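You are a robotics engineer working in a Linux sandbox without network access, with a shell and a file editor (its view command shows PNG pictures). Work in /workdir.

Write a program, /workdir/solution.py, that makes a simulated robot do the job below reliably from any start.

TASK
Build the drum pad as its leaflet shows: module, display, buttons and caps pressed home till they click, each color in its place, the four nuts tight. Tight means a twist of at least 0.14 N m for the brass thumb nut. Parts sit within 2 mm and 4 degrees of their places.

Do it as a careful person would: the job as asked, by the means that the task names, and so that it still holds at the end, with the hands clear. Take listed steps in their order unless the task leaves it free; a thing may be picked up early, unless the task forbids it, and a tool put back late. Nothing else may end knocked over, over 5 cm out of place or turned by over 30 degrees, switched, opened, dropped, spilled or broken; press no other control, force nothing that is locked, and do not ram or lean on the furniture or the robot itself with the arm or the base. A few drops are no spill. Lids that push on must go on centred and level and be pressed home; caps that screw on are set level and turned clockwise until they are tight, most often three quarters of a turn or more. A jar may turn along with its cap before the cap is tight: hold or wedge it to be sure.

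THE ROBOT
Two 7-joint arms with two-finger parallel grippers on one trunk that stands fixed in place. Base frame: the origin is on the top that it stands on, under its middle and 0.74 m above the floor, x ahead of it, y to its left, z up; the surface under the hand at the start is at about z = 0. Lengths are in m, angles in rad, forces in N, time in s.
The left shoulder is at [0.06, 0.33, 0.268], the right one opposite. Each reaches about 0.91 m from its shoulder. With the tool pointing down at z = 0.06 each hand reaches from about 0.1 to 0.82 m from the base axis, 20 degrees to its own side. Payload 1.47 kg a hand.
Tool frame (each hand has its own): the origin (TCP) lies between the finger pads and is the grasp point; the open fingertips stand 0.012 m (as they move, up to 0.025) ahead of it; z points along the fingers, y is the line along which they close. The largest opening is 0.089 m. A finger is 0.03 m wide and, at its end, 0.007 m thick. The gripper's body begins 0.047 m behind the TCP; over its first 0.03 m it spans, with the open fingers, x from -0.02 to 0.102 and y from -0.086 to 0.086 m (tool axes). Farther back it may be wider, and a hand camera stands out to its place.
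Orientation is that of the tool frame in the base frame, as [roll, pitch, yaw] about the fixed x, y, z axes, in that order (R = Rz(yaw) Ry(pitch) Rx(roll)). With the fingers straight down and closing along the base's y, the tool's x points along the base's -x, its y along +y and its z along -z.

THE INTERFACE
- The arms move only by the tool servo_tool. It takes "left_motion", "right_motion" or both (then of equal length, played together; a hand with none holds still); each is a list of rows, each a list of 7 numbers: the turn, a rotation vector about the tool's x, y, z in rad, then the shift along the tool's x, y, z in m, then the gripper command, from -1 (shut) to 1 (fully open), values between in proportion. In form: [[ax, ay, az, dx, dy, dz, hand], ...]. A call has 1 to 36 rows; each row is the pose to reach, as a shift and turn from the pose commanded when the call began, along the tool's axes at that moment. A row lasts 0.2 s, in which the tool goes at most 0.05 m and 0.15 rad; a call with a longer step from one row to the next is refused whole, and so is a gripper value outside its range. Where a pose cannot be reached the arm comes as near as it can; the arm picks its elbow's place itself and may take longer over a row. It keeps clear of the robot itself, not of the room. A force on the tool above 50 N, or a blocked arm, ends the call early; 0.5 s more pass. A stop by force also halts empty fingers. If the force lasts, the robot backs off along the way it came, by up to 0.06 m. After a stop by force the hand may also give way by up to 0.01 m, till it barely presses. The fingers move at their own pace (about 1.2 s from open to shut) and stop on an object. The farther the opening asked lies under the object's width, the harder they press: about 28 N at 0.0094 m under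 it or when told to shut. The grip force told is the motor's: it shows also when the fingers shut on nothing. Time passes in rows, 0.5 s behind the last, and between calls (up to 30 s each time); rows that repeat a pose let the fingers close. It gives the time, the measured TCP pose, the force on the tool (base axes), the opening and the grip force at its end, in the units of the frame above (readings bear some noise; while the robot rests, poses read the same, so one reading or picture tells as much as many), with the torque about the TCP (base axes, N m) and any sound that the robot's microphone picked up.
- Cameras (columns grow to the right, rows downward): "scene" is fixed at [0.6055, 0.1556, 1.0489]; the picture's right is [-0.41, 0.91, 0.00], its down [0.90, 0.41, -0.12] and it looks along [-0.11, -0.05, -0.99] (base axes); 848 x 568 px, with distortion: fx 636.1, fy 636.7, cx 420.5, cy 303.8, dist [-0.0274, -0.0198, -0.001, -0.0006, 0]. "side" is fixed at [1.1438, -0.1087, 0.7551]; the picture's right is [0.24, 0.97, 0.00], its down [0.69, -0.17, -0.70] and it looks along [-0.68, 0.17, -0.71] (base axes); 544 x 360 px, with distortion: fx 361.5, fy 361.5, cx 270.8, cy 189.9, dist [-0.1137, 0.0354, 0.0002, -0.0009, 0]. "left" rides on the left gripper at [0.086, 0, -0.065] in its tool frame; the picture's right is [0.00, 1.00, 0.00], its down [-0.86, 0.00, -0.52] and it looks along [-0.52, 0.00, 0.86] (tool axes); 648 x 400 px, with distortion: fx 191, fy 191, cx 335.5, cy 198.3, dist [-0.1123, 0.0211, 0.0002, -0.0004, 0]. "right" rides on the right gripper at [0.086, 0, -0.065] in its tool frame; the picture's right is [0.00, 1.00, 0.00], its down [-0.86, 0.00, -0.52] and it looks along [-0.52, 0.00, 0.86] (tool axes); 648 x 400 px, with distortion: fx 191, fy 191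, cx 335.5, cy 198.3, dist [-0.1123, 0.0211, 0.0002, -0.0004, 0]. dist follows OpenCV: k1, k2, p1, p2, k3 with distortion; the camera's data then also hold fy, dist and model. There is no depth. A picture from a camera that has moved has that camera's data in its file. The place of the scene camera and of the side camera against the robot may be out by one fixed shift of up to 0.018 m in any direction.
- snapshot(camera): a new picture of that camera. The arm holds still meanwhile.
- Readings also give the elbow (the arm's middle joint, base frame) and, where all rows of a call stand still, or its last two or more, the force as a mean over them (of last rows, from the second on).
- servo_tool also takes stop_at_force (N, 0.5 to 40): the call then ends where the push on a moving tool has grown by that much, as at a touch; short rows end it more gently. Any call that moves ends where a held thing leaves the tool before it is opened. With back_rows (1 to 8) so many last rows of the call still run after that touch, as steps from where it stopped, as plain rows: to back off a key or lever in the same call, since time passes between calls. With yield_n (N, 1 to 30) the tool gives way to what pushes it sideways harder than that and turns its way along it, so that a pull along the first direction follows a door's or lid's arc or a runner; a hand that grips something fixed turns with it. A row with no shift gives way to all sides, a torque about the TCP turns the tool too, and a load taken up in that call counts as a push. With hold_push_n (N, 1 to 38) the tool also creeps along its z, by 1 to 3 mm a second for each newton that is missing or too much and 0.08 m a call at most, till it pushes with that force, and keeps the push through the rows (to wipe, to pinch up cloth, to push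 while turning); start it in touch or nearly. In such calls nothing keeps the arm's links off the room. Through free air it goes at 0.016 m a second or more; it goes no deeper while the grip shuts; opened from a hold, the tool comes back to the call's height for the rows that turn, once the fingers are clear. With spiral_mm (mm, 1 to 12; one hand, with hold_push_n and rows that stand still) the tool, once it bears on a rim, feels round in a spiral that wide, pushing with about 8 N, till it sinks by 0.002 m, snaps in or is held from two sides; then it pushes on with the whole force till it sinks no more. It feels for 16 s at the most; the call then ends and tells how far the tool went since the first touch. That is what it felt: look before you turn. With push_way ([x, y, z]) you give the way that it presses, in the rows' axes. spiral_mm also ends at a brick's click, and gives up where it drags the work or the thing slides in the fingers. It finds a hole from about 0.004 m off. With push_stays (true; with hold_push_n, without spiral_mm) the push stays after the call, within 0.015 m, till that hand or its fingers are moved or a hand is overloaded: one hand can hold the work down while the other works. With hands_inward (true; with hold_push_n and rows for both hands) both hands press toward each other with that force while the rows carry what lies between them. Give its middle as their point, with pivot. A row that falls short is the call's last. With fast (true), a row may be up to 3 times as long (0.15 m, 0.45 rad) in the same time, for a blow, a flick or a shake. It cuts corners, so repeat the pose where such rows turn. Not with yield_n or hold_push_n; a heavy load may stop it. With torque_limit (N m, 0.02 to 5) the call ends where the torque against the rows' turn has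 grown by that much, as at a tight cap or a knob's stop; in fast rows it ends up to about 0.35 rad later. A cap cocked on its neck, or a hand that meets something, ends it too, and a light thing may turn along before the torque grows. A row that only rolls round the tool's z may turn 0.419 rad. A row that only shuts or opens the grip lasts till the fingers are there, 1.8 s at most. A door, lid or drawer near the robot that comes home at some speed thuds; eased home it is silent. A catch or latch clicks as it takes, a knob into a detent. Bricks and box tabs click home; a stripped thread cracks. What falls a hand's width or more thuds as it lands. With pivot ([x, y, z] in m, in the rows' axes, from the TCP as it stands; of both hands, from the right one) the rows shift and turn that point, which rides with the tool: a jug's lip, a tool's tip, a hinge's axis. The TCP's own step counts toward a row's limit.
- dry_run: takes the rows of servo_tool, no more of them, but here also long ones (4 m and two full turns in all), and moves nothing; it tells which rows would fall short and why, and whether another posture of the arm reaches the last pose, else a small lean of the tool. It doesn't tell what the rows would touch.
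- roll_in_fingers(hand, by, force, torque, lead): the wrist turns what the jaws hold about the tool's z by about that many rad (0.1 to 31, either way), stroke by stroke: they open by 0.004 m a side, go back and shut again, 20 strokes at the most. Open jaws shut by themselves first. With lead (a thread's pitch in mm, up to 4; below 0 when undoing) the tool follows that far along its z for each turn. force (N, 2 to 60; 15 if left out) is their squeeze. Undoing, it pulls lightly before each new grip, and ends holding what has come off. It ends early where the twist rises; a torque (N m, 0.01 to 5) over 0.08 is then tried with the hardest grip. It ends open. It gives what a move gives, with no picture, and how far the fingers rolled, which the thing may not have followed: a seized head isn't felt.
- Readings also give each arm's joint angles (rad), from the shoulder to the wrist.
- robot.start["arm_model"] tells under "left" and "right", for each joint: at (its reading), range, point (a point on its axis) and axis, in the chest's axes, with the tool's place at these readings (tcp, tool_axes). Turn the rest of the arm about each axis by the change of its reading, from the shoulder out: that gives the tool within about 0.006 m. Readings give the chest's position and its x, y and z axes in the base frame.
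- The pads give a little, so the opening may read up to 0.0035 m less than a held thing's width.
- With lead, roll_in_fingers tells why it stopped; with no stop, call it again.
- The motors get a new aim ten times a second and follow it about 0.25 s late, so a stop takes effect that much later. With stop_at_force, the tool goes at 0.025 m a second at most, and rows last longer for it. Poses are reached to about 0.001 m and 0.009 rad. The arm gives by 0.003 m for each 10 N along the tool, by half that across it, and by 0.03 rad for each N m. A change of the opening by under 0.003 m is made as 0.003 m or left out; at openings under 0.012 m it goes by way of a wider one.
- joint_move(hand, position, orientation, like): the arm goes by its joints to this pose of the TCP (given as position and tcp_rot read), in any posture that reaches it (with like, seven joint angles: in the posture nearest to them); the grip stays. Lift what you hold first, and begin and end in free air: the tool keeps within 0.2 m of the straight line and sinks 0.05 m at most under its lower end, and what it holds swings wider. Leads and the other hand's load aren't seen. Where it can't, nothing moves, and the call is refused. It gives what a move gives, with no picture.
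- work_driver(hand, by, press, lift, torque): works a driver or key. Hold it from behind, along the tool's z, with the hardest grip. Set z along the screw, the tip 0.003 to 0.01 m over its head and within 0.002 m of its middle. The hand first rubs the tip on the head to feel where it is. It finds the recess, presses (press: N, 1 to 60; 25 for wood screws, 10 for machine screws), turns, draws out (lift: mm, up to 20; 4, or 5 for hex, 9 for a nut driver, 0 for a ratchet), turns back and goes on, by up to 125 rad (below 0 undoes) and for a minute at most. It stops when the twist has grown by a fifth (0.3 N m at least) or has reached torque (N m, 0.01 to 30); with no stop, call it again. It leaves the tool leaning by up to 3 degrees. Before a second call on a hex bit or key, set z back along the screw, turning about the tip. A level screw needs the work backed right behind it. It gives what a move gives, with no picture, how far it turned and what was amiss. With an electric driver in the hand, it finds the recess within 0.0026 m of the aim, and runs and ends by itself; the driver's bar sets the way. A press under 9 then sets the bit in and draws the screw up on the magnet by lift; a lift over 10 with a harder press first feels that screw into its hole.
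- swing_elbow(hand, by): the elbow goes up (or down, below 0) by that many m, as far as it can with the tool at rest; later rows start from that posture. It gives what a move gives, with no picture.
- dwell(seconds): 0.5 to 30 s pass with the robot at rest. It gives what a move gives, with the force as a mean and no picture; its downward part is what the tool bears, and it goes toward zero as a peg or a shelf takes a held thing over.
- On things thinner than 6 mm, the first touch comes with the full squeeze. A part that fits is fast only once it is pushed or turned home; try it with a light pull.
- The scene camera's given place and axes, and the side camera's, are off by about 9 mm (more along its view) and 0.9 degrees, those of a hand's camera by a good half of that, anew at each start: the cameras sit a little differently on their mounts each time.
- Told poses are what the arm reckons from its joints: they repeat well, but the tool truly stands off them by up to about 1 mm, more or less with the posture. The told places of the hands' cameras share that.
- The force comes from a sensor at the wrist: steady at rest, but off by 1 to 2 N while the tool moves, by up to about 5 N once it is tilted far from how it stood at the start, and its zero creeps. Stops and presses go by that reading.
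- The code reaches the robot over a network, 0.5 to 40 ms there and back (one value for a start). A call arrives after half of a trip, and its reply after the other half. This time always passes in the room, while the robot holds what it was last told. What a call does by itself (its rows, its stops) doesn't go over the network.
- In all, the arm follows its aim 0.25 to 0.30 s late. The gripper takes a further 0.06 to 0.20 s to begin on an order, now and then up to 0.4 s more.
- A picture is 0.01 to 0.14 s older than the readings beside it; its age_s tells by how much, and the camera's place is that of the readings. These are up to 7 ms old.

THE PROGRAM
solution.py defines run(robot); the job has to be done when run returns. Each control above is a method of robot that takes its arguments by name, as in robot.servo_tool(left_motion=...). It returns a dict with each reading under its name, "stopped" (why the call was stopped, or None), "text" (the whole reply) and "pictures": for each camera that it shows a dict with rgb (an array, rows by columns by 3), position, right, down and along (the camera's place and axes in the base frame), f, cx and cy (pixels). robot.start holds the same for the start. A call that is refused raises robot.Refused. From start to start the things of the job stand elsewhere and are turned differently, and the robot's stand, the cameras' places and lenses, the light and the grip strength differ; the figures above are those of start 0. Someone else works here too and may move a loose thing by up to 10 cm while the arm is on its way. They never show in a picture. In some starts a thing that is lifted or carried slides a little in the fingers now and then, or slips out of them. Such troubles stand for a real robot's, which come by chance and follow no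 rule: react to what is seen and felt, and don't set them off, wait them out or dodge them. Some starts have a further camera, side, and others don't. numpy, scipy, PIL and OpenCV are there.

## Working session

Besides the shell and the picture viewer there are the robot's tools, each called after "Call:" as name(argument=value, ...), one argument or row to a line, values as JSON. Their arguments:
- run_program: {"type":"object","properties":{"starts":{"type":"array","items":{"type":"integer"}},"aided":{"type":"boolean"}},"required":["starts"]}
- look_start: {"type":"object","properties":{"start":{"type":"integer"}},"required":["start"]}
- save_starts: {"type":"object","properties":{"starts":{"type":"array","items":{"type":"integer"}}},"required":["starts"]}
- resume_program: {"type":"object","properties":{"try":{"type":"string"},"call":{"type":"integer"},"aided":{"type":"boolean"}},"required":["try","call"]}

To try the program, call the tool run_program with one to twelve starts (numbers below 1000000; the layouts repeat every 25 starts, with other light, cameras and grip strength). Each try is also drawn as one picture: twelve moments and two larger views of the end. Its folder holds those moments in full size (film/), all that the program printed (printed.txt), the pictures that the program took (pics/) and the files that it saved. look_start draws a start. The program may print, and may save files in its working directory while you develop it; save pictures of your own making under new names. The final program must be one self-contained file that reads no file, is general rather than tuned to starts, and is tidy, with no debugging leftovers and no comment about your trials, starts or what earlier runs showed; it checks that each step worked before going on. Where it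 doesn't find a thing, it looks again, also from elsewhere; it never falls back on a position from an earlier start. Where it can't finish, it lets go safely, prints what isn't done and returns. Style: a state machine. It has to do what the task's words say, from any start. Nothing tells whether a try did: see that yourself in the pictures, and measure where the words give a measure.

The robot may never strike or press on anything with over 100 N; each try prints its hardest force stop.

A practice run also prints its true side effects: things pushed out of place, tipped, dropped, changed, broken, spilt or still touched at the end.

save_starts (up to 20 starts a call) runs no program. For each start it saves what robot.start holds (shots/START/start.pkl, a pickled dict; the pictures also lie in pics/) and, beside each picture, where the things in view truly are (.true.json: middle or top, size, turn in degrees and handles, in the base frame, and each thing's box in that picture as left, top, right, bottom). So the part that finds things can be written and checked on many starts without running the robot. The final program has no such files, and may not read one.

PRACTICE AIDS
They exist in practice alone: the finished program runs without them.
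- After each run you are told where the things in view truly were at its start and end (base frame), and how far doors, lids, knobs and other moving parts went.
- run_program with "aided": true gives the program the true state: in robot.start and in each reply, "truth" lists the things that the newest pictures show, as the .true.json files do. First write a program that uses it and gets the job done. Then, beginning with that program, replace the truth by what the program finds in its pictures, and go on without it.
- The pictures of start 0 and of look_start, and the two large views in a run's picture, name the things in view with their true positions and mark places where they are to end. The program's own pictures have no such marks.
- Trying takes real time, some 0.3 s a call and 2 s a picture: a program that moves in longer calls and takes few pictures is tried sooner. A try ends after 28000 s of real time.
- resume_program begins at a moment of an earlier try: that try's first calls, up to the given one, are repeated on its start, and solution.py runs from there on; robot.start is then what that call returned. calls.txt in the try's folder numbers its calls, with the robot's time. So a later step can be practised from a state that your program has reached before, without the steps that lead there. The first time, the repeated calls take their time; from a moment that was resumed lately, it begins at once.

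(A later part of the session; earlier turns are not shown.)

```bash
cd /workdir && cat src/c_view.py src/e_parts.py
```

```text
# ------------------------------------------------------------------------------------------------
# Pictures
# ------------------------------------------------------------------------------------------------

class View:
    """A picture with its camera. A hand camera's place follows from the tool's and its mount."""

    def __init__(self, picture, arm=None):
        self.rgb = np.asarray(picture["rgb"], np.float32)
        self.focus = np.array([picture["f"], picture.get("fy", picture["f"])])
        self.middle = np.array([picture["cx"], picture["cy"]])
        self.lens = np.array(picture.get("dist", np.zeros(5)), float)
        self.told = Pose(picture["position"],
                         np.stack([picture[k] for k in ("right", "down", "along")], 1))
        self.arm, self.reading = arm, arm.reading if arm else None
        self.boxes = hand_boxes(arm.opening)[:7] if arm else []
        self.mask_hand()

    def mask_hand(self):
        clear = np.ones(self.rgb.shape[:2], np.uint8)
        for low, high in self.boxes:
            corners = self.project(self.tool(box_points(low, high, 0.02)))
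            cv2.fillConvexPoly(clear, cv2.convexHull(corners.astype(np.int32)), 0)
        self.clear = cv2.erode(clear, np.ones((5, 5)), borderValue=0)

    @property
    def tool(self):
        return self.reading.shifted(self.arm.bias)

    def in_tool_frame(self):
        view = copy.copy(self)
        view.reading = Pose(-self.arm.bias)
        return view

    def hide(self, points):
        """Leaves out what these points cover."""
        pixels = self.project(points).astype(np.int32)
        cv2.fillConvexPoly(self.clear, cv2.convexHull(pixels), 0)
        self.clear = cv2.erode(self.clear, np.ones((3, 3)))

    @property
    def camera(self):
        return self.tool * self.arm.mount if self.arm else self.told

    def project(self, points, camera=None):
        local = (camera or self.camera).local(points)
        flat = local[..., :2] / np.maximum(local[..., 2:], 1e-3)
        flat = flat / np.maximum(np.linalg.norm(flat, axis=-1, keepdims=True) / 3, 1)
        return self._distort(flat) * self.focus + self.middle

    def _distort(self, flat):
        k1, k2, p1, p2, k3 = self.lens
        x, y = flat[..., 0], flat[..., 1]
        r2 = x * x + y * y
        gain = 1 + r2 * (k1 + r2 * (k2 + r2 * k3))
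        return np.stack([x * gain + 2 * p1 * x * y + p2 * (r2 + 2 * x * x),
                         y * gain + 2 * p2 * x * y + p1 * (r2 + 2 * y * y)], -1)

    def sample(self, pixels, layer=None):
        """Values of the picture, or of a layer of its size, at pixels of any shape."""
        layer = self.rgb if layer is None else layer
        flat = np.asarray(pixels, np.float32).reshape(-1, 2)
        padded = np.resize(flat, (len(flat) // 512 + 1, 512, 2))
        values = cv2.remap(layer, padded, None, cv2.INTER_LINEAR)
        values = values.reshape(-1, *layer.shape[2:])[:len(flat)]
        return values.reshape(np.shape(pixels)[:-1] + layer.shape[2:])

    def sees(self, points):
        """Whether points lie in the useful part of the picture and not behind the hand."""
        ahead = unit(self.camera.local(points))[..., 2] > 0.52
        return ahead & (self.sample(self.project(points), self.clear) > 0)

    def trace(self, edges, reach, masked=True):
        """For edge samples, the nearby picture edge: its pixel, the normal, whether it's found."""
        points = edges[:, :3]
        pixels = self.project(points)
        along = unit(self.project(points + edges[:, 3:] * 1e-4) - pixels)
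        normal = along[:, ::-1] * [1, -1]
        steps = np.arange(-reach - 1, reach + 1.01, 0.5)
        comb = pixels[:, None] + steps[:, None] * normal[:, None]
        profile = sum(self.sample(comb + k * along[:, None]) for k in (-1, 0, 1)) / 3
        slope = np.linalg.norm(profile[:, 2:] - profile[:, :-2], axis=2)
        steps = steps[2:-2]
        before, here, after = slope[:, :-2], slope[:, 1:-1], slope[:, 2:]
        merit = here * (here >= before) * (here >= after) * np.exp(-0.5 * (steps / reach) ** 2)
        best = (np.arange(len(points)), merit.argmax(1))
        bend = np.minimum(before[best] - 2 * here[best] + after[best], -1e-3)
        offset = steps[best[1]] + np.clip(0.25 * (before[best] - after[best]) / bend, -0.5, 0.5)
        found = (merit[best] > 3.5) & (self.sees(points) | (not masked))
        return pixels + offset[:, None] * normal, normal, found


def ground_grid(centre, half, cell, z):
    """Points of a level square grid; x grows with the columns and y with the rows."""
    ticks = np.arange(-int(half / cell), int(half / cell) + 1) * cell
    x, y = np.meshgrid(centre[0] + ticks, centre[1] + ticks)
    return np.stack([x, y, np.full_like(x, z)], -1)


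def edge_field(view, grid):
    """Edges of the picture laid onto a grid, as cosine and sine of twice their direction."""
    top = view.sample(view.project(grid))
    top = np.log(cv2.GaussianBlur(top, (0, 0), 0.7) + 25)
    dx, dy = (cv2.Sobel(top, -1, *order, scale=1 / 8) for order in ((1, 0), (0, 1)))
    field = np.stack([(dy * dy - dx * dx).sum(2), -2 * (dx * dy).sum(2)], -1)
    field /= np.linalg.norm(field, axis=2, keepdims=True) + 0.05 ** 2
    seen = cv2.erode(view.sees(grid).astype(np.uint8), np.ones((3, 3)))
    return cv2.GaussianBlur(field * seen[..., None], (0, 0), 0.7)


def search_panel(panel, view, centre, radius, yaws, cell):
    """The level pose at centre's height, within radius and at one of yaws, that suits best."""
    margin = int(np.hypot(*panel.size) / 2 / cell) + 2
    half = (int(radius / cell) + margin + 0.5) * cell
    layers = [(edge_field(view, ground_grid(centre, half, cell, centre[2] + z)),
               panel.edges[np.isclose(panel.edges[:, 2], z)]) for z in np.unique(panel.edges[:, 2])]
    grid = ground_grid(centre, half, cell, centre[2])
    tint = np.where(view.sees(grid), panel.tint(view.sample(view.project(grid))), 0.3)
    size = len(grid) - 2 * margin

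    def gathered(layer, points, pose):
        cells = np.round(pose(points)[:, :2] / cell).astype(int) + margin
        return (layer[row:row + size, column:column + size] for column, row in cells)

    best, best_score = None, -np.inf
    for yaw in yaws:
        pose = Pose.flat((0, 0, 0), yaw)
        score = 0
        for field, edges in layers:
            double = 2 * (np.arctan2(edges[:, 4], edges[:, 3]) + yaw)
            ways = np.c_[np.cos(double), np.sin(double)].astype(np.float32)
            for patch, way in zip(gathered(field, edges[:, :3], pose), ways):
                score = score + patch[..., 0] * way[0] + patch[..., 1] * way[1]
        share = sum(gathered(tint, panel.face, pose)) / len(panel.face)
        score = score / len(panel.edges) * (0.2 + share)
        row, column = np.unravel_index(score.argmax(), score.shape)
        if score[row, column] > best_score:
            best, best_score = Pose.flat(grid[row + margin, column + margin], yaw), score.max()
    return best


def edge_misfit(view, points, traced, camera=None):
    pixels, normal, found = traced
    return ((view.project(points, camera) - pixels) * normal).sum(1)[found]


LEVEL = np.array([0.02, 0.02, 1e-5, 1e-5, 1e-5, 0.2])
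LOOSE = np.array([0.02, 0.02, 0.005, 0.05, 0.05, 0.2])


def fit_edges(edges, pose, views, freedom=LEVEL, reaches=(4, 2.5, 1.5, 1.5)):
    """Fits a pose to the pictures' edges. Gives it and the share of seen edges that agree."""
    start = pose
    for reach in reaches:
        traced = [view.trace(placed(edges, pose), reach) for view in views]
        moved = start.step_to(pose)

        def residuals(step):
            points = pose.nudged(step)(edges[:, :3])
            return np.concatenate([edge_misfit(v, points, t) for v, t in zip(views, traced)])

        step = least_squares(residuals, 6, lambda s: (moved + s) / freedom, 0.2 + reach / 5, 3)
        agree = (np.abs(residuals(step)) < 0.8).sum()
        pose = pose.nudged(step)
    seen = sum(view.sees(pose(edges[:, :3])).sum() for view in views)
    return pose, agree / max(seen, 0.25 * len(edges))


def find_panel(name, view, near, radius=0.05):
    """A panel's pose in one close picture and the share of its edges that agree."""
    panel = PANELS[name]
    yaws = near.yaw + np.arange(-6, 7, 1.5) * DEG
    return fit_edges(panel.edges, search_panel(panel, view, near.p, radius, yaws, 2 * MM), [view],
                     LOOSE, (5, 3, 2, 1.5))


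def adjust(arm, panels, traces, tips, noise):
    """One fit of mount, arm height and panels to traced edges. Gives the panels and the misfit."""
    off = np.r_[MOUNT.step_to(arm.mount), arm.bias[2]]

    def unpack(x):
        return arm.mount.nudged(x[:6]), UP * x[6], {
            name: panels[name].nudged(np.r_[step[:2], 0, 0, 0, step[2]])
            for name, step in zip(panels, x[7:].reshape(-1, 3))}

    def residuals(x):
        mount, rise, poses = unpack(x)
        points = {name: pose(PANELS[name].edges[:, :3]) - rise for name, pose in poses.items()}
        return np.concatenate(
            [edge_misfit(v, points[name], t, v.tool * mount) for v, name, t in traces]
            + [edge_misfit(v, v.tool(FINGERTIPS[:, :3]), t, v.tool * mount) for v, t in tips])

    x = least_squares(residuals, 7 + 3 * len(panels), lambda x: (off + x[:7]) / MOUNT_SPREAD, noise)
    misfit = np.median(np.abs(residuals(x)))
    arm.mount, rise, panels = unpack(x)
    arm.bias = arm.bias + rise
    return panels, misfit


def calibrate(arm, views, shown, panels):
    """Calibrates a hand's camera on its views, of which each shows the named panel well or None."""
    traces = []
    for view, name in zip(views, shown):
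        pose, share = find_panel(name, view, panels[name]) if name else (None, 0)
        if share > 0.45:
            traces.append((view, name, view.trace(placed(PANELS[name].edges, pose), 1.5)))
    if len(traces) < 2:
        return panels, np.inf
    panels, misfit = adjust(arm, {name: panels[name] for _, name, _ in traces}, traces, [], 5)
    for reach in (3, 2, 1.5):
        for view in views:
            view.mask_hand()
        traces = [(view, name, view.trace(placed(PANELS[name].edges, pose), reach))
                  for view in views for name, pose in panels.items()]
        tips = [(view, view.trace(placed(FINGERTIPS, view.tool), reach, False)) for view in views]
        panels, misfit = adjust(arm, panels, [t for t in traces if t[2][2].sum() > 20], tips,
                                0.2 + reach / 5)
    return panels, misfit


# ------------------------------------------------------------------------------------------------
# Finding the small parts
# ------------------------------------------------------------------------------------------------

class Part:
    """A small part as it was seen. score tells how well its shape suited the pictures."""

    def __init__(self, kind, colour, pose, score=0.0):
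        self.kind, self.colour, self.pose, self.score = kind, colour, pose, score
        self.shape, self.askew, self.lead = SHAPES[kind], False, 0.0

    def at(self, pose):
        moved = copy.copy(self)
        moved.pose = pose
        return moved

    def edges(self, view):
        edges, bold = self.shape.edges(self.pose.local(view.camera.p))
        edges = placed(edges, self.pose)
        seen = view.sees(edges[:, :3])
        return edges[seen], bold[seen]

    @property
    def skin(self):
        return self.pose(self.shape.skin)


def ramp(value, low, high):
    return np.clip((value - low) / (high - low), 0, 1).astype(np.float32)


def paint(view, mat):
    """Gives a view its layers: how much each pixel has each colour, and the edges' directions."""
    pixels = view.project(mat[view.sees(mat)])
    over_mat = np.zeros_like(view.clear)
    over_mat[tuple(pixels.T[::-1].astype(int))] = 1
    over_mat = cv2.morphologyEx(over_mat, cv2.MORPH_CLOSE, np.ones((11, 11)))
    wood = view.sample(pixels)
    wood = wood[(wood[:, 2] < 0.87 * wood[:, 1]) & (wood[:, 2] > 0.55 * wood[:, 1])
                & (wood[:, 0] > wood[:, 1]) & (wood[:, 0] < 1.4 * wood[:, 1]) & (wood[:, 0] < 250)]
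    wood = np.median(wood / wood[:, 1:2], 0) if len(wood) > 40 else np.array([1.19, 1, 0.74])
    rgb = cv2.GaussianBlur(view.rgb, (0, 0), 0.6)
    r, g, b = np.moveaxis(np.log((rgb + 6) / (175 * wood + 6)).astype(np.float32), -1, 0)
    a, c = r - g, b - g
    around = cv2.medianBlur(view.rgb[..., 2].astype(np.uint8), 91 if view.arm else 61)
    gleam = np.log((rgb[..., 2] + 6) / (around + 6.0))
    grey = ramp(c, 0.04, 0.13) * ramp(c, 0.6, 0.4) * ramp(abs(a + 0.1), 0.35, 0.2)
    gold = ramp(c, -0.12, -0.35) * ramp(a, -0.45, -0.3) * ramp(a + 0.2 * c, 0.3, 0.15)
    warm = ramp(a + 0.2 * c, -0.16, -0.06)
    blue = ramp(c, 0.36, 0.6) * ramp(a, -0.05, -0.25)
    view.tints = {
        "red": ramp(a, 0.2, 0.55) * ramp(c, -0.15, 0.05) * ramp(c, 0.7, 0.5),
        "green": ramp(a, -0.3, -0.6) * ramp(c, 0.25, 0.05), "blue": blue,
        "yellow": gold * (1 - 0.6 * warm), "brass": gold * (0.4 + 0.6 * warm),
        "white": grey * ramp(gleam + 0.5 * over_mat, 0.1, 0.33),
        "slate": np.maximum(blue, grey * ramp(gleam, -0.25, -0.6))}
    view.shade = g
    shades = np.stack([0.5 * g, a, 1.3 * c], -1)
    dx, dy = (cv2.Sobel(shades, -1, *order, scale=1 / 8) for order in ((1, 0), (0, 1)))
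    field = np.stack([(dx * dx - dy * dy).sum(2), 2 * (dx * dy).sum(2)], -1)
    field /= np.linalg.norm(field, axis=2, keepdims=True) + 0.028 ** 2
    view.fields = [cv2.GaussianBlur(field * view.clear[..., None], (0, 0), s) for s in (0.6, 1.5)]


def sharpness(view, point):
    """Pixels a mm at point, counting less toward the picture's rim."""
    local = view.camera.local(point)
    return view.focus[0] * MM / np.linalg.norm(local, axis=-1) * np.sqrt(abs(unit(local)[..., 2]))


def shifted_points(part, points, steps):
    """Points of the part after each small shift and turn of it."""
    reach = points @ part.pose.R.T
    return part.pose.p + steps[:, None, :3] + reach + np.cross(steps[:, None, 3:], reach)


def hole_merit(part, view, steps):
    """For each step, whether the end that faces the view is dark in its middle as it should be."""
    eye = unit(part.pose.local(view.camera.p))
    end = np.sign(eye[2])
    reach = np.r_[[np.zeros(3)], ring(0, 0, 0, 5.5, 6)[:, :3]] + UP * end * part.shape.height / 2
    points = shifted_points(part, reach, steps)
    shades = view.sample(view.project(points), view.shade)
    dark = ramp(np.median(shades[:, 1:], axis=1) - shades[:, 0], 0.08, 0.4)
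    merit = 2 * dark - 1 if end in part.shape.holes else -dark
    return merit * ramp(abs(eye[2]), 0.25, 0.55) * view.sees(points[0]).all()


def suit(part, views, steps=np.zeros((1, 6)), blur=False):
    """For each small shift and turn of the part, how well its edges suit the pictures."""
    total, weight = np.zeros(len(steps)), 1e-9
    for view in views:
        edges, bold = part.edges(view)
        if not bold.any():
            continue
        points, scale = edges[:, :3], sharpness(view, part.pose.p)
        ways = np.concatenate([np.broadcast_to(np.eye(3)[:, None], (3,) + points.shape),
                               np.cross(np.eye(3)[:, None], points - part.pose.p),
                               [edges[:, 3:], 0 * points]])
        pixels = view.project(points + 1e-4 * ways)
        slopes = (pixels[:7] - pixels[7]) / 1e-4
        normal = unit(slopes[6])[:, ::-1] * [1, -1]
        double = np.c_[normal[:, 0] ** 2 - normal[:, 1] ** 2, 2 * normal.prod(1)]
        pixels = pixels[7] + np.tensordot(steps, slopes[:6], 1)
        merit = np.einsum("sek,ek->s", view.sample(pixels, view.fields[blur]), double)
        for side in (1, -1):
            beside = pixels[:, bold] + side * (1.3 + 1.2 * scale * blur) * normal[bold]
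            merit += side * view.sample(beside, view.tints[part.colour]).sum(1)
        middle = (pixels[:, bold] + pixels.mean(1, keepdims=True)) / 2
        merit += 0.5 * (view.sample(middle, view.tints[part.colour]) - 0.7).sum(1)
        if part.shape.holes and not blur:
            merit += 5 * hole_merit(part, view, steps)
        total += merit * scale
        weight += (bold.sum() + 0.3 * (~bold).sum()) * scale
    return total / weight / 2


SCATTER = np.random.default_rng(0).standard_normal((5, 150, 6)) * np.sign(np.arange(150))[:, None]


def unrest(part, ground, steps):
    """For each step, by how much the part would sink into the ground or lack support."""
    points = shifted_points(part, part.shape.skin[::3], steps)
    sunk = (ground.widened(-3)(points) - points[..., 2]).max(1)
    gaps = points[..., 2] - ground.widened(3)(points)
    sides = [(points[0] - part.pose.p) @ level(a * 60 * DEG) > 2 * MM for a in range(6)]
    hanging = np.max([gaps[:, side].min(1) for side in sides], 0)
    return np.maximum(sunk - 0.8 * MM, 0) + np.maximum(hanging - MM, 0)


def improve(part, views, spread, ground=None):
    """The part moved, within a few times spread, to where it suits the pictures best."""
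    def merit(steps, blur):
        scores = suit(part, views, steps, blur)
        return scores - 40 * unrest(part, ground, steps) if ground else scores

    for scatter, size in zip(SCATTER, (1, 0.7, 0.5, 0.3, 0.15)):
        steps = scatter * spread * size
        if not part.shape.box:
            steps[:, 3:] -= np.outer(steps[:, 3:] @ part.pose.axis, part.pose.axis)
        part = part.at(part.pose.nudged(steps[np.argsort(-merit(steps, size > 0.5))[:5]].mean(0)))
    part.score = float(merit(np.zeros((1, 6)), False)[0])
    return part


def polish(part, views, freedom):
    """The part fitted to a fraction of a pixel."""
    start = part.pose
    for reach in (1.5, 1):
        pose, edges = part.pose, [e[bold] for e, bold in map(part.edges, views)]
        traced = [view.trace(e, reach) for view, e in zip(views, edges)]
        points = [pose.local(e[:, :3]) for e in edges]
        moved = start.step_to(pose)

        def residuals(step):
            return np.concatenate([edge_misfit(view, pose.nudged(step)(p), t)
                                   for view, p, t in zip(views, points, traced)])

        part = part.at(pose.nudged(
            least_squares(residuals, 6, lambda s: (moved + s) / freedom, 0.5, 2)))
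    return part


def attitudes(kind, askew):
    """The ways in which a part can rest on even ground, or askew against a step."""
    yaws = np.arange(0, 360, 15) * DEG
    if SHAPES[kind].box:
        leans = [turn(level(a) * 25 * DEG) for a in yaws[::4]] if askew else [np.eye(3)]
        return [lean @ turn(UP * a) for lean in leans for a in yaws]
    lying = (84, 65, 108) if kind == "button" else (90, 55, 125)
    tipped = ([(25, yaws[::3]), (155, yaws[::3]), (lying[1], yaws), (lying[2], yaws)] if askew
              else [(0, [0]), (180, [0]), (lying[0], yaws)])
    return [turn(UP * a) @ turn([0, tilt * DEG, 0]) for tilt, headings in tipped for a in headings]


def alike(a, b, angle=40 * DEG):
    """Whether two parts are of one kind and turned much the same way."""
    axes = slice(0 if a.shape.box else 2, 3)
    return a.kind == b.kind and (a.pose.R * b.pose.R).sum(0)[axes].min() > np.cos(angle)


EVEN = np.array([1.2 * MM, 1.2 * MM, 1e-5, 1e-4, 1e-4, 0.1])
ASKEW = np.array([1.2 * MM, 1.2 * MM, 1.2 * MM, 0.12, 0.12, 0.12])


def match(kind, colour, point, ground, views):
    """The likeliest poses near point for such a part at rest on the ground."""
    shape = SHAPES[kind]
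    size = np.abs(shape.skin).max()
    ticks = np.arange(-8, 9) * 2 * MM
    shifts = np.array([(x, y, 0, 0, 0, 0) for x in ticks for y in ticks
                       if np.hypot(x, y) < 0.6 * size + 2 * MM])
    levels = np.unique(ground(point + ring(0, 0, 0, size / MM + 6, 16)[:, :3]))
    fits = []
    for askew in (False, True)[:len(levels)]:
        rough = []
        for axes in attitudes(kind, askew):
            part = Part(kind, colour, Pose(point, axes).at_height(shape.depth(axes)))
            points = shifted_points(part, shape.skin[::3], shifts)
            rises = np.maximum((ground.widened(-3)(points) - points[..., 2]).max(1), levels[0])
            if not askew:
                rises = levels[np.abs(rises[:, None] - levels).argmin(1)]
            steps = shifts + np.outer(rises, [0, 0, 1, 0, 0, 0])
            scores = suit(part, views[:3], steps, True)
            rough.append(Part(kind, colour, part.pose.nudged(steps[scores.argmax()]), scores.max()))
        starts = []
        for part in sorted(rough, key=lambda part: -part.score):
            if len(starts) < 4 and part.score > 0.2 and not any(alike(part, s) for s in starts):
                starts.append(part)
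        for part in starts:
            fit = improve(part, views, ASKEW if askew else EVEN, ground)
            fit.score, fit.askew = fit.score - 0.025 * askew, askew
            fits.append(fit)
    return fits


def blobs(views, grid, cell):
    """Places on a grid of points where the views agree on a colour, the clearest first."""
    weights = [view.sees(grid) * sharpness(view, grid) ** 2 for view in views]
    pixels = [view.project(grid) for view in views]
    found = []
    for colour in KINDS:
        share = sum(w * view.sample(p, view.tints[colour])
                    for view, w, p in zip(views, weights, pixels)) / (sum(weights) + 0.05)
        core = ndimage.gaussian_filter(share, 4 * MM / cell)
        rise = core - 0.8 * ndimage.gaussian_filter(share, 20 * MM / cell)
        peaks = (rise == ndimage.maximum_filter(rise, int(18 * MM / cell))) & (rise > 0.2)
        found += list(zip(rise[peaks], itertools.repeat(colour), grid[peaks]))
    return sorted(found, key=lambda blob: -blob[0])


def identify(colour, point, ground, views):
    """The part of that colour near point, with its lead over the next best guess, or None."""
    fits = [fit for kind in KINDS[colour] for fit in match(kind, colour, point, ground, views)]
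    if not fits:
        return None
    best = max(fits, key=lambda fit: fit.score)
    best.lead = best.score - max([fit.score for fit in fits if not alike(fit, best)], default=0)
    return polish(best, views, ASKEW if best.askew else EVEN)
```

```bash
cd /workdir && ls runs/015_start25 runs/015_start25/st; cut -c1-260 runs/015_start25/out.txt | sed -n 28,260p
```

```text
runs/015_start25:
calls.txt
film
film.png
out.txt
pics
printed.txt
rec.pkl
solution.py
st

runs/015_start25/st:
0_survey.pkl
101_recover.pkl
106_inspect.pkl
111_take_part.pkl
118_fit_part.pkl
129_fit_part.pkl
142_fit_part.pkl
154_recover.pkl
156_set_down.pkl
159_recover.pkl
161_set_down.pkl
162_recover.pkl
164_set_down.pkl
169_inspect.pkl
174_inspect.pkl
184_take_part.pkl
188_fit_part.pkl
199_press.pkl
199_search.pkl
226_recover.pkl
229_search.pkl
251_recover.pkl
256_search.pkl
280_recover.pkl
286_search.pkl
315_recover.pkl
318_search.pkl
347_inspect.pkl
358_search.pkl
38_take_panel.pkl
391_recover.pkl
395_search.pkl
425_recover.pkl
428_search.pkl
455_recover.pkl
458_search.pkl
485_recover.pkl
488_search.pkl
49_recover.pkl
516_recover.pkl
521_finish.pkl
54_take_panel.pkl
61_recover.pkl
64_take_panel.pkl
72_fit_panel.pkl
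82_inspect.pkl
87_take_part.pkl
89_recover.pkl
92_inspect.pkl
98_take_part.pkl
     #22 28.6 r servo n1 [ 305.3 -444.3  357.8] w88.9 F [-0.2, 0.1, 0.1] Tz 0.01  
     #23 30.7 l servo n7 [146.6 152.9 135.3] w88.9 F [0.0, 0.3, -0.1] Tz 0.0  
     #24 32.0 l swing n0 [146.4 152.1 135. ] w88.9 F [0.0, 0.3, 0.0] Tz 0.0 {'hand': 'left', 'by': 0.3} {'left hand out of reach, approached as far as the arm can': 'row 1'}
     #25 look left
     #26 34.7 l servo n10 [209.7 200.6 134.6] w88.9 F [0.0, 0.0, -0.3] Tz 0.0  
     #27 35.9 l swing n0 [209.5 200.5 134.7] w88.9 F [0.3, 0.2, 0.0] Tz 0.0 {'hand': 'left', 'by': 0.3} {'left hand out of reach, approached as far as the arm can': 'row 1'}
     #28 look left
     #29 38.5 l servo n9 [331.4 358.9 145.6] w88.9 F [0.0, 0.1, -0.2] Tz 0.0  
     #30 look left
     #31 39.8 l servo n3 [351.6 269.9 145.2] w88.9 F [-0.2, 0.2, -0.1] Tz 0.01  
     #32 look left
     #33 41.3 l servo n3 [462.5 170.8 145.3] w88.9 F [-0.2, 0.1, -0.1] Tz 0.01  
     #34 look left
     #35 43.0 l servo n4 [333.   17.4 135.1] w88.9 F [-0.1, 0.3, 0.2] Tz 0.0  
     #36 look left
     #37 45.1 l servo n7 [384.8  71.1 134.7] w88.9 F [-0.2, -0.1, -0.1] Tz -0.02  
     #38 look left
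  fit_edges n170 share 0.99 [ 0.63 -1.35  2.78  0.18  0.23 -0.72]
  fit_edges n170 share 0.99 [-1.77 -0.15  2.77  0.23 -0.43 -0.7 ]
  fit_edges n184 share 0.93 [ 1.96 -0.45  2.13  0.76 -0.02  0.67]
  fit_edges n184 share 0.92 [ 1.94 -1.16  2.52  0.24  0.14  0.94]
  fit_edges n566 share 0.59 [ 7.57  0.26 13.28 -0.32  0.6   0.22]
  fit_edges n80 share 0.62 [-5.86  0.28 -0.    0.   -0.    1.06]
  parts 12 bias [array([0. , 0. , 2.2]), array([2.4, 1.3, 0.4])]
STATE #38 45.1 take_panel the board wall 107
     #39 77.3 l servo n8 [304.1 444.  359.8] w88.9 F [-0.2, 0.0, 0.2] Tz 0.0  
     #40 78.3 l servo n2 [304.1 444.  359.7] w88.9 F [-0.2, 0.1, 0.1] Tz 0.0  
     #41 79.1 l servo n1 [302.8 442.9 359.7] w88.9 F [-0.1, 0.0, 0.0] Tz 0.0  
     #42 82.3 r servo n13 [410.4 -28.7  73.3] w28.1 F [0.2, -0.1, 0.2] Tz 0.01  
     #43 look right
  fit_edges n180 share 0.56 [ 0.16 -0.04 -0.35 -0.6  -0.3   0.23]
  fit_edges n180 share 0.91 [-0.61 -0.76  0.5   0.35 -0.57  0.01]
     #44 84.3 r servo n5 [183.9 146.1 102. ] w28.1 F [-0.1, -0.1, -0.1] Tz 0.0  
     #45 85.3 r servo n2 [184.4 146.1 102.1] w28.1 F [-0.1, -0.2, 0.1] Tz 0.0  
     #46 86.1 r servo n1 [181.9 145.4 101.1] w28.1 F [0.1, -0.1, 0.1] Tz 0.0  
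     #47 look right
  fit_edges n163 share 0.45 [ 0.95 -0.74  0.    0.   -0.    0.88]
  fit_edges n163 share 0.90 [ 0.27 -0.37  0.    0.   -0.    0.38]
     #48 87.4 r servo n2 [177.8 142.  101.4] w28.1 F [0.1, -0.1, 0.2] Tz -0.02  
     #49 90.0 r servo n11 [177.8 142.8  65.6] w28.1 F [-0.3, -0.7, 2.5] Tz 0.0 {'stop_at_force': 6} {'stopped': 'stopped in row 11 (right hand): the force on the tool changed by as mu', 'stopped in row 11 (right hand)': 'the force on the tool changed by as muc
SETBACK the board the fingers met something on their way down
STATE #49 90.0 recover the board wall 155
     #50 91.0 r servo n2 [177.5 141.9  65.7] w28.1 F [-0.7, 0.3, 1.3] Tz 0.01  
     #51 92.0 r servo n2 [177.6 141.8 117.4] w28.1 F [0.2, -0.3, -0.1] Tz -0.01  
     #52 94.8 r servo n11 [ 304.5 -446.1  354.9] w88.9 F [-0.2, -0.2, 0.1] Tz 0.0  
     #53 95.8 r servo n2 [ 304.8 -445.9  354.9] w88.9 F [0.2, 0.0, 0.0] Tz 0.0  
     #54 96.6 r servo n1 [ 304.8 -444.   358. ] w88.9 F [0.2, 0.0, 0.1] Tz 0.0  
STATE #54 96.6 take_panel the board wall 166
     #55 99.9 r servo n13 [404.3 -33.4  73.8] w28.1 F [0.1, -0.2, 0.0] Tz 0.0  
     #56 look right
  fit_edges n180 share 0.88 [ 0.19 -0.63  0.71  0.43 -0.68  0.01]
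     #57 101.8 r servo n5 [177.6 142.6 102.2] w28.1 F [0.3, -0.3, 0.1] Tz 0.0  
     #58 look right
  fit_edges n163 share 0.92 [ 0.38  0.18  0.    0.   -0.    0.03]
     #59 102.9 r servo n2 [178.  142.6 102.1] w28.1 F [0.2, -0.2, 0.1] Tz 0.0  
     #60 103.7 r servo n1 [177.5 142.4 100.9] w28.1 F [0.1, -0.2, 0.1] Tz 0.0  
     #61 106.2 r servo n10 [177.9 142.5  65.9] w28.1 F [-0.6, 0.0, 1.4] Tz 0.01 {'stop_at_force': 6} {'stopped': 'stopped in row 10 (right hand): the force on the tool changed by as mu', 'stopped in row 10 (right hand)': 'the force on the tool changed by as mu
SETBACK the board the fingers met something on their way down
STATE #61 106.2 recover the board wall 179
     #62 107.2 r servo n2 [178.3 142.4  65.8] w28.1 F [0.0, -0.1, 0.9] Tz 0.01  
     #63 108.2 r servo n2 [177.8 141.8 116.9] w28.1 F [0.2, 0.0, 0.3] Tz 0.01  
     #64 111.1 r servo n11 [ 304.8 -443.9  357.6] w88.9 F [0.1, -0.1, 0.3] Tz -0.01  
STATE #64 111.1 take_panel the board wall 188
     #65 113.8 r servo n10 [405.  -34.3  72.6] w27.7 F [0.2, -0.2, 0.2] Tz 0.01  
     #66 look right
  fit_edges n180 share 0.57 [ 0.27 -0.78 -0.07  0.18  0.4   0.19]
  fit_edges n180 share 0.89 [ 0.65  1.2   0.32 -0.89  0.82 -0.05]
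     #67 115.9 r servo n5 [177.3 142.4 100.5] w27.7 F [0.3, 0.1, 0.2] Tz -0.01  
     #68 look right
  fit_edges n163 share 0.54 [-0.18 -0.33  0.   -0.    0.    0.04]
  fit_edges n163 share 0.96 [ 0.41 -0.23 -0.   -0.    0.    0.02]
     #69 117.2 r servo n2 [181.9 145.7 100.3] w27.7 F [0.2, -0.2, 0.3] Tz 0.0  
     #70 118.0 r servo n1 [182.2 146.5 101.5] w27.7 F [0.1, -0.2, 0.2] Tz 0.0  
     #71 120.8 r servo n11 [182.2 145.7  50.8] w27.7 F [0.1, -0.2, 0.2] Tz 0.0 {'stop_at_force': 6} 
     #72 122.0 r servo n1 [182.2 145.7  50.8] w20.1 F [0.4, 0.0, 0.4] Tz 0.01  
STATE #72 122.0 fit_panel the board wall 204
     #73 126.0 r servo n17 [411.6 -29.2  72.8] w20.1 F [0.1, -0.1, -0.8] Tz 0.01  
     #74 look right
  fit_edges n170 share 0.96 [ 1.14 -0.09  0.43 -0.69  0.3  -3.69]
  held [  0.63 -19.78  27.56] [-0.24  0.5   3.69] ERR [  3.39   1.08 -19.95] tilt 1.9/1 yaw -3.10
     #75 126.8 r servo n1 [410.9 -30.2  72.6] w20.1 F [0.1, 0.0, -1.0] Tz 0.01  
     #76 128.0 r servo n3 [410.9 -29.9  60.4] w20.1 F [0.3, -0.1, -0.7] Tz 0.01 {'stop_at_force': 5} 
     #77 128.8 r servo n1 [410.7 -30.1  59.8] w20.1 F [0.4, -0.2, -0.8] Tz 0.0  
     #78 129.6 r servo n1 [410.6 -30.3  59.9] w20.1 F [0.1, -0.2, -0.9] Tz 0.0  
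     #79 130.4 r servo n1 [410.9 -30.1  59.9] w20.1 F [0.1, -0.1, -0.7] Tz 0.01  
     #80 131.1 r servo n1 [410.9 -30.   59.9] w20.1 F [0.2, 0.0, -0.8] Tz 0.01  
     #81 133.2 r servo n6 [411.  -29.6  51. ] w20.1 F [-0.6, -0.6, 0.6] Tz -0.04 {'stop_at_force': 5} {'stopped': 'stopped in row 6 (right hand): the force on the tool changed by as muc', 'stopped in row 6 (right hand)': 'the force on the tool changed by as mu
  height 0.2 clicked False xy [-0.13 -0.53]
     #82 134.4 r servo n1 [411.  -29.6  51. ] w28.5 F [0.4, -0.2, 0.3] Tz 0.01  
STATE #82 134.4 inspect the blue module at (-54, 19) wall 228
     #83 135.5 r servo n2 [410.6 -29.8  87.8] w28.5 F [0.4, -0.7, 0.1] Tz 0.0  
     #84 137.0 r servo n4 [583.3   1.6 102.9] w56.2 F [0.2, -0.1, 0.2] Tz 0.0  
     #85 look right
     #86 139.1 r servo n7 [566.1  14.5  86.3] w56.2 F [0.2, -0.1, 0.4] Tz -0.01  
     #87 look right
  part sc 0.56 lead 0.09 tilt 0 r FIT c3.3 pick(l0 r0) put(l0 R0.47) ERR [ 1.54 -3.17 -0.01] tilt 0.0/0 yaw -3.59
STATE #87 139.1 take_part the blue module at (-54, 19) wall 236
     #88 141.9 r servo n2 [570.1  10.7  86.2] w28.5 F [0.3, -0.2, 0.2] Tz -0.01  
     #89 144.8 r servo n11 [570.3  10.2  43.8] w28.5 F [-0.2, -0.4, 1.2] Tz 0.02 {'stop_at_force': 6} {'stopped': 'stopped in row 11 (right hand): the force on the tool changed by as mu', 'stopped in row 11 (right hand)': 'the force on the tool changed by as m
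SETBACK the blue module at (-54, 19) the fingers met something on their way down
STATE #89 144.8 recover the blue module at (-54, 19) wall 243
     #90 145.8 r servo n2 [570.4  10.2  44. ] w28.5 F [-0.2, -0.4, 1.0] Tz 0.02  
     #91 146.9 r servo n3 [569.9  10.3 117.1] w28.5 F [0.2, -0.4, 0.2] Tz 0.0  
     #92 150.1 r servo n9 [ 305.1 -443.4  357.6] w88.9 F [0.3, -0.2, 0.2] Tz 0.01  
STATE #92 150.1 inspect the blue module at (-54, 19) wall 253
     #93 152.8 r servo n9 [592.   13.4 102.8] w55.9 F [0.0, -0.3, 0.3] Tz -0.01  
     #94 153.8 r swing n0 [592.2  13.3 103.1] w55.9 F [0.3, -0.2, 0.2] Tz 0.01 {'hand': 'right', 'by': 0.3} {'right hand out of reach, approached as far as the arm can': 'row 1'}
     #95 look right
     #96 157.1 r servo n9 [571.1  11.4  86.3] w55.9 F [0.3, 0.0, 0.2] Tz -0.01  
     #97 158.4 r swing n0 [570.7  10.9  86.4] w55.9 F [0.6, -0.2, 0.4] Tz 0.01 {'hand': 'right', 'by': 0.3} {'right hand out of reach, approached as far as the arm can': 'row 1'}
     #98 look right
  part sc 0.47 lead 0.12 tilt 0 r FIT c3.3 pick(l0 r0) put(l0 R0.47) ERR [ 2.33 -2.62 -0.  ] tilt 0.0/0 yaw -3.93
STATE #98 158.4 take_part the blue module at (-54, 19) wall 263
     #99 160.9 r servo n2 [571.6  12.1  86.3] w28.1 F [0.4, -0.2, 0.2] Tz 0.0  
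     #100 161.7 r servo n1 [571.5  10.9  86.3] w28.1 F [0.5, -0.1, 0.2] Tz 0.0  
     #101 164.6 r servo n11 [571.3  11.1  44.4] w28.1 F [-0.3, -0.5, 1.0] Tz 0.02 {'stop_at_force': 6} {'stopped': 'stopped in row 11 (right hand): the force on the tool changed by as mu', 'stopped in row 11 (right hand)': 'the force on the tool changed by as 
SETBACK the blue module at (-54, 19) the fingers met something on their way down
STATE #101 164.6 recover the blue module at (-54, 19) wall 272
     #102 165.6 r servo n2 [571.3  11.1  44.4] w28.1 F [-0.1, -0.4, 0.7] Tz 0.01  
     #103 166.8 r servo n3 [571.   10.8 117.8] w28.1 F [0.2, -0.1, 0.1] Tz 0.0  
     #104 169.2 r servo n9 [ 304.9 -443.3  360.4] w88.9 F [0.3, -0.2, 0.0] Tz 0.0  
     #105 170.2 r servo n2 [ 305.1 -443.2  360.4] w88.9 F [0.4, -0.1, 0.2] Tz 0.0  
     #106 170.9 r servo n1 [ 305.2 -444.2  358.1] w88.9 F [0.3, -0.1, 0.2] Tz 0.0  
STATE #106 170.9 inspect the blue module at (-54, 19) wall 283
     #107 173.8 r servo n10 [590.6  20.9 102.4] w55.5 F [0.4, -0.2, 0.2] Tz 0.0  
     #108 look right
     #109 176.7 r servo n11 [571.   12.1  85.7] w55.5 F [0.4, 0.1, 0.0] Tz 0.0  
     #110 177.8 r swing n0 [571.1  12.3  86.1] w55.5 F [0.4, -0.2, 0.1] Tz -0.01 {'hand': 'right', 'by': 0.3} {'right hand out of reach, approached as far as the arm can': 'row 1'}
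     #111 look right
  part sc 0.39 lead 0.05 tilt 0 r FIT c3.4 pick(l0 r0) put(l0 R0.47) ERR [ 2.32 -3.7   0.  ] tilt 0.0/0 yaw -3.93
STATE #111 177.8 take_part the blue module at (-54, 19) wall 291
     #112 180.3 r servo n1 [571.1  12.2  85.9] w27.7 F [0.4, -0.2, 0.1] Tz -0.01  
     #113 181.2 r swing n0 [571.1  12.2  85.9] w27.7 F [0.4, -0.1, 0.2] Tz -0.01 {'hand': 'right', 'by': 0.3} {'right hand out of reach, approached as far as the arm can': 'row 1'}
     #114 182.0 r servo n1 [571.   11.2  86.9] w27.7 F [0.3, -0.2, 0.2] Tz 0.0  
     #115 182.8 r servo n1 [572.1  11.1  85.9] w27.7 F [0.0, -0.2, 0.2] Tz 0.0  
     #116 183.6 r servo n1 [570.8  11.1  85.8] w27.7 F [0.3, -0.1, 0.2] Tz 0.0  
     #117 186.1 r servo n10 [571.   11.8  36.3] w27.7 F [0.3, -0.1, 0.2] Tz 0.0 {'stop_at_force': 6} 
     #118 187.5 r servo n1 [570.9  11.8  36.2] w20.1 F [0.4, 0.0, 0.4] Tz 0.0  
STATE #118 187.5 fit_part the blue module at (-54, 19) wall 301
     #119 191.9 r servo n19 [446.9 -69.  107.7] w20.1 F [0.3, 0.1, 0.2] Tz 0.0  
     #120 look right
  fit_edges n335 share 0.62 [-0.3   0.38  0.    0.   -0.    0.06]
  held [ 1.38 -0.03 21.38] [ 1.14  1.01 -4.09] ERR [-1.06  1.    0.53] tilt 1.5/0 yaw 3.65
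   board ERR [  3.94   2.18 -20.  ] tilt 0.0/0 yaw -3.49
     #121 192.8 r servo n1 [447.8 -69.9 107.4] w20.1 F [0.3, 0.0, 0.1] Tz 0.0  
     #122 195.2 r servo n9 [447.2 -69.3  62.5] w20.1 F [0.2, -0.1, 0.2] Tz 0.0 {'stop_at_force': 5} 
     #123 196.0 r servo n1 [448.1 -70.6  62.8] w20.1 F [0.3, -0.3, 0.2] Tz 0.0  
     #124 196.8 r servo n1 [448.  -70.4  62.8] w20.1 F [0.3, -0.2, 0.3] Tz 0.0  
     #125 197.6 r servo n1 [448.  -70.4  62.8] w20.1 F [0.3, -0.2, 0.2] Tz 0.0  
     #126 198.3 r servo n1 [446.9 -70.5  62.7] w20.1 F [0.3, -0.2, 0.2] Tz 0.01  
     #127 199.5 r servo n7 [446.9 -69.8  61.5] w20.1 F [0.0, -0.2, 0.8] Tz 0.0 {'stop_at_force': 5} {'stopped': 'stopped in row 3 (right hand): the force on the tool changed by as muc', 'stopped in row 3 (right hand)': 'the force on the tool changed by as much
     #128 216.7 r servo n3 [444.1 -74.   60.8] w20.1 F [-2.1, -0.8, 8.6] Tz -0.04 {'hold_push_n': 30, 'spiral_mm': 3.5} {'the right tool went since the first touch': '[-0.0028, -0.0045, -0.0005]'}
  height 9.7 clicked False xy [-0.43 -5.07]
     #129 217.4 r servo n1 [443.3 -74.3  61.2] w20.1 F [0.6, -0.3, 1.2] Tz 0.0  
STATE #129 217.4 fit_part the blue module at (-54, 19) wall 414
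     #130 218.9 r servo n4 [447.4 -71.2 101.6] w20.1 F [0.1, -0.3, 0.1] Tz 0.0  
     #131 219.8 r servo n2 [447.3 -71.3 101.6] w20.1 F [-0.1, -0.2, 0.1] Tz -0.01  
     #132 220.6 r servo n1 [447.1 -70.4 106.4] w20.1 F [0.1, -0.2, 0.2] Tz 0.0  
     #133 look right
  fit_edges n335 share 0.60 [-1.08 -0.26  0.    0.   -0.   -0.37]
  fit_edges n335 share 0.76 [ 0.01  1.13  0.    0.   -0.   -0.41]
  held [ 0.94  0.01 20.37] [ 3.2   2.98 -4.78] ERR [-0.9   0.84  2.28] tilt 2.5/1 yaw 4.86
   board ERR [ -0.04  -0.69 -20.  ] tilt 0.0/0 yaw -2.90
     #134 221.7 r servo n1 [444.  -73.5 107.3] w20.1 F [0.1, 0.1, 0.2] Tz 0.0  
     #135 224.3 r servo n10 [443.9 -74.1  61.6] w20.1 F [-0.1, -0.2, 2.8] Tz 0.0 {'stop_at_force': 5} 
     #136 225.1 r servo n1 [443.7 -73.3  61.8] w20.1 F [0.5, -1.1, 2.9] Tz -0.01  
     #137 225.8 r servo n1 [443.2 -73.7  61.8] w20.1 F [-0.1, -0.2, 3.4] Tz 0.0  
     #138 226.6 r servo n1 [443.2 -73.6  61.8] w20.1 F [-0.1, -0.3, 3.4] Tz 0.0  
     #139 227.4 r servo n1 [444.  -73.4  61.8] w20.1 F [-1.5, -0.3, 5.8] Tz -0.01  
     #140 228.6 r servo n7 [443.6 -73.7  61.8] w20.1 F [-0.2, -0.4, 1.4] Tz -0.01 {'stop_at_force': 5} {'stopped': 'stopped in row 3 (right hand): the force on the tool changed by as muc', 'stopped in row 3 (right hand)': 'the force on the tool changed by as m
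     #141 245.8 r servo n3 [443.8 -72.   60.7] w20.1 F [-2.7, -3.5, 10.1] Tz -0.08 {'hold_push_n': 30, 'spiral_mm': 3.5} {'the right tool went since the first touch': '[-0.0005, 0.0014, -0.0009]'}
  height 10.7 clicked False xy [1.94 1.08]
     #142 246.6 r servo n1 [444.  -71.9  60.8] w20.1 F [2.4, -1.8, 1.5] Tz 0.01  
STATE #142 246.6 fit_part the blue module at (-54, 19) wall 539
     #143 248.0 r servo n4 [443.3 -73.4 100.8] w20.1 F [0.1, 0.0, 0.0] Tz -0.01  
     #144 248.9 r servo n2 [443.3 -73.3 100.6] w20.1 F [0.2, -0.1, 0.1] Tz 0.0  
     #145 249.7 r servo n1 [443.3 -73.4 105. ] w20.1 F [0.2, -0.1, 0.1] Tz 0.01  
     #146 look right
  fit_edges n336 share 0.77 [ 0.58 -0.88  0.    0.   -0.    0.1 ]
  held [ 1.14 -0.08 19.44] [ 4.33  3.7  -1.32] ERR [-1.5   0.62  1.92] tilt 1.2/3 yaw 0.52
   board ERR [  0.54  -0.57 -20.  ] tilt 0.0/0 yaw -3.80
     #147 250.6 r servo n1 [444.5 -74.6 105.1] w20.1 F [0.2, -0.2, -0.2] Tz 0.0  
     #148 253.0 r servo n9 [444.9 -75.2  61.2] w20.1 F [0.5, -0.4, 0.5] Tz 0.01 {'stop_at_force': 5} 
     #149 253.8 r servo n1 [444.9 -75.1  61.2] w20.1 F [-0.5, -0.6, 2.6] Tz 0.0  
     #150 254.6 r servo n1 [445.  -75.1  61.2] w20.1 F [-1.2, -1.0, 4.7] Tz -0.01  
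     #151 255.3 r servo n1 [445.  -75.   61.2] w20.1 F [-1.3, -1.0, 4.7] Tz -0.01  
     #152 256.1 r servo n1 [445.  -75.   61.1] w20.1 F [-0.8, -1.6, 6.2] Tz -0.02  
     #153 257.3 r servo n8 [444.7 -75.   61.1] w20.1 F [-0.2, -0.1, 0.8] Tz 0.0 {'stop_at_force': 5} {'stopped': 'stopped in row 3 (right hand): the force on the tool changed by as muc', 'stopped in row 3 (right hand)': 'the force on the tool changed by as muc
     #154 270.2 r servo n3 [452.3 -81.2  59.7] w20.1 F [1.1, -0.2, 6.3] Tz 0.0 {'hold_push_n': 30, 'spiral_mm': 3.5} {'the right tool went since the first touch': '[0.0072, -0.0065, -0.0011]'}
  height 10.7 clicked False xy [-8.38  1.96]
SETBACK the blue module at (-54, 19) it doesn't go in
STATE #154 270.2 recover the blue module at (-54, 19) wall 644
     #155 271.2 r servo n2 [452.3 -81.2  59.7] w20.1 F [1.3, -0.1, 6.4] Tz 0.0  
     #156 272.2 r servo n2 [449.2 -81.6 115.1] w20.1 F [0.4, -0.3, 0.3] Tz 0.0  
STATE #156 272.2 set_down the blue module at (-54, 19) wall 652
     #157 274.4 r servo n6 [604.1 -62.3  55.4] w20.1 F [1.9, 0.2, 23.5] Tz -0.04  
     #158 275.3 r servo n2 [604.1 -62.2  55.2] w20.1 F [3.1, 0.5, 15.9] Tz 0.01  
     #159 276.2 r servo n1 [603.1 -62.3  55.3] w20.1 F [5.4, 3.0, 25.6] Tz -0.02  
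SETBACK the blue module at (-54, 19) the right arm fell short
STATE #159 276.2 recover the blue module at (-54, 19) wall 669
     #160 277.2 r servo n2 [603.1 -62.2  55.1] w20.1 F [4.3, 1.3, 34.3] Tz -0.03  
     #161 278.4 r servo n3 [591.8 -67.3  93.5] w20.1 F [0.3, -0.2, 0.0] Tz 0.0  
STATE #161 278.4 set_down the blue module at (-54, 19) wall 679
     #162 280.0 r servo n6 [560.7 -91.1  55.2] w20.1 F [-0.2, -0.7, 3.0] Tz 0.01  {'stopped': 'stopped in row 4 (right hand): the force on the tool passed its limit ', 'stopped in row 4 (right hand)': 'the force on the tool passed its limit at 113 N (the readi
SETBACK the blue module at (-54, 19) the right arm was stopped on its way
STATE #162 280.0 recover the blue module at (-54, 19) wall 683
     #163 281.0 r servo n2 [560.9 -91.   55.3] w20.1 F [-0.7, -0.2, 3.7] Tz 0.01  
     #164 282.2 r servo n3 [560.3 -91.8 117.3] w20.1 F [0.4, 0.1, 0.2] Tz 0.0  
STATE #164 282.2 set_down the blue module at (-54, 19) wall 691
     #165 284.3 r servo n5 [599.3 -64.1  43.6] w20.1 F [0.5, -0.1, 0.1] Tz 0.0  
     #166 285.3 r swing n0 [599.5 -64.3  43.7] w20.1 F [0.2, 0.0, 0.1] Tz 0.0 {'hand': 'right', 'by': 0.3} {'right hand out of reach, approached as far as the arm can': 'row 1'}
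     #167 287.0 r servo n4 [599.2 -64.   35.6] w20.1 F [-0.1, -0.5, 0.7] Tz -0.01 {'stop_at_force': 4} {'stopped': 'stopped in row 4 (right hand): the force on the tool changed by as muc', 'stopped in row 4 (right hand)': 'the force on the tool changed by as m
     #168 288.0 r servo n1 [599.2 -64.   35.5] w28.5 F [0.3, -0.2, 0.1] Tz -0.01  
     #169 289.0 r servo n2 [598.8 -63.9  85.4] w28.5 F [0.2, -0.1, -0.3] Tz 0.0  
STATE #169 289.0 inspect the blue module at (-54, 19) wall 711
     #170 289.9 r servo n1 [599.3 -63.5  87.8] w28.5 F [0.3, -0.1, 0.1] Tz 0.01  
     #171 292.1 r servo n8 [ 610.1 -172.1   65. ] w56.2 F [0.3, -0.2, 0.1] Tz 0.0  
     #172 look right
     #173 294.5 r servo n8 [596.5 -62.1  85.7] w56.2 F [0.0, -0.4, -0.1] Tz 0.0  
     #174 look right
  part sc 0.56 lead 0.18 tilt 0 l stage c7.5 pick(l0 r0) put(l0 R0.59) ERR [-2.26 -2.7   0.  ] tilt 0.0/0 yaw -3.44
STATE #174 294.5 inspect the blue module at (-54, 19) wall 721
     #175 298.8 r servo n1 [596.5 -61.7  87.9] w56.2 F [0.1, -0.1, 0.0] Tz 0.0  
     #176 301.9 r servo n12 [ 305.9 -444.6  358.1] w88.9 F [0.3, -0.1, 0.2] Tz 0.0  
     #177 304.5 l servo n10 [607.5 -49.6 103.5] w55.9 F [0.0, 0.1, -0.3] Tz -0.01  
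     #178 305.4 l swing n0 [608.6 -47.8 104.3] w55.9 F [-0.5, -0.2, 0.0] Tz -0.01 {'hand': 'left', 'by': 0.3} {'left hand out of reach, approached as far as the arm can': 'row 1'}
     #179 look left
     #180 307.5 l servo n7 [603.7 -71.2  87.8] w55.9 F [-0.2, 0.0, 0.1] Tz 0.0  
     #181 308.4 l servo n2 [603.7 -71.1  88. ] w55.9 F [-0.4, 0.1, 0.1] Tz -0.01  
     #182 309.2 l servo n1 [600.6 -72.   88.1] w55.9 F [0.0, 0.3, -0.3] Tz 0.0  
     #183 310.2 l swing n0 [600.5 -72.   87.8] w55.9 F [-0.5, -0.2, 0.1] Tz -0.01 {'hand': 'left', 'by': 0.3} {'left hand out of reach, approached as far as the arm can': 'row 1'}
     #184 look left
  part sc 0.85 lead 0.28 tilt 0 l FIT c6.2 pick(l0 r0) put(l0 R0.56) ERR [ 2.21  1.88 -0.  ] tilt 0.0/0 yaw 0.59
```

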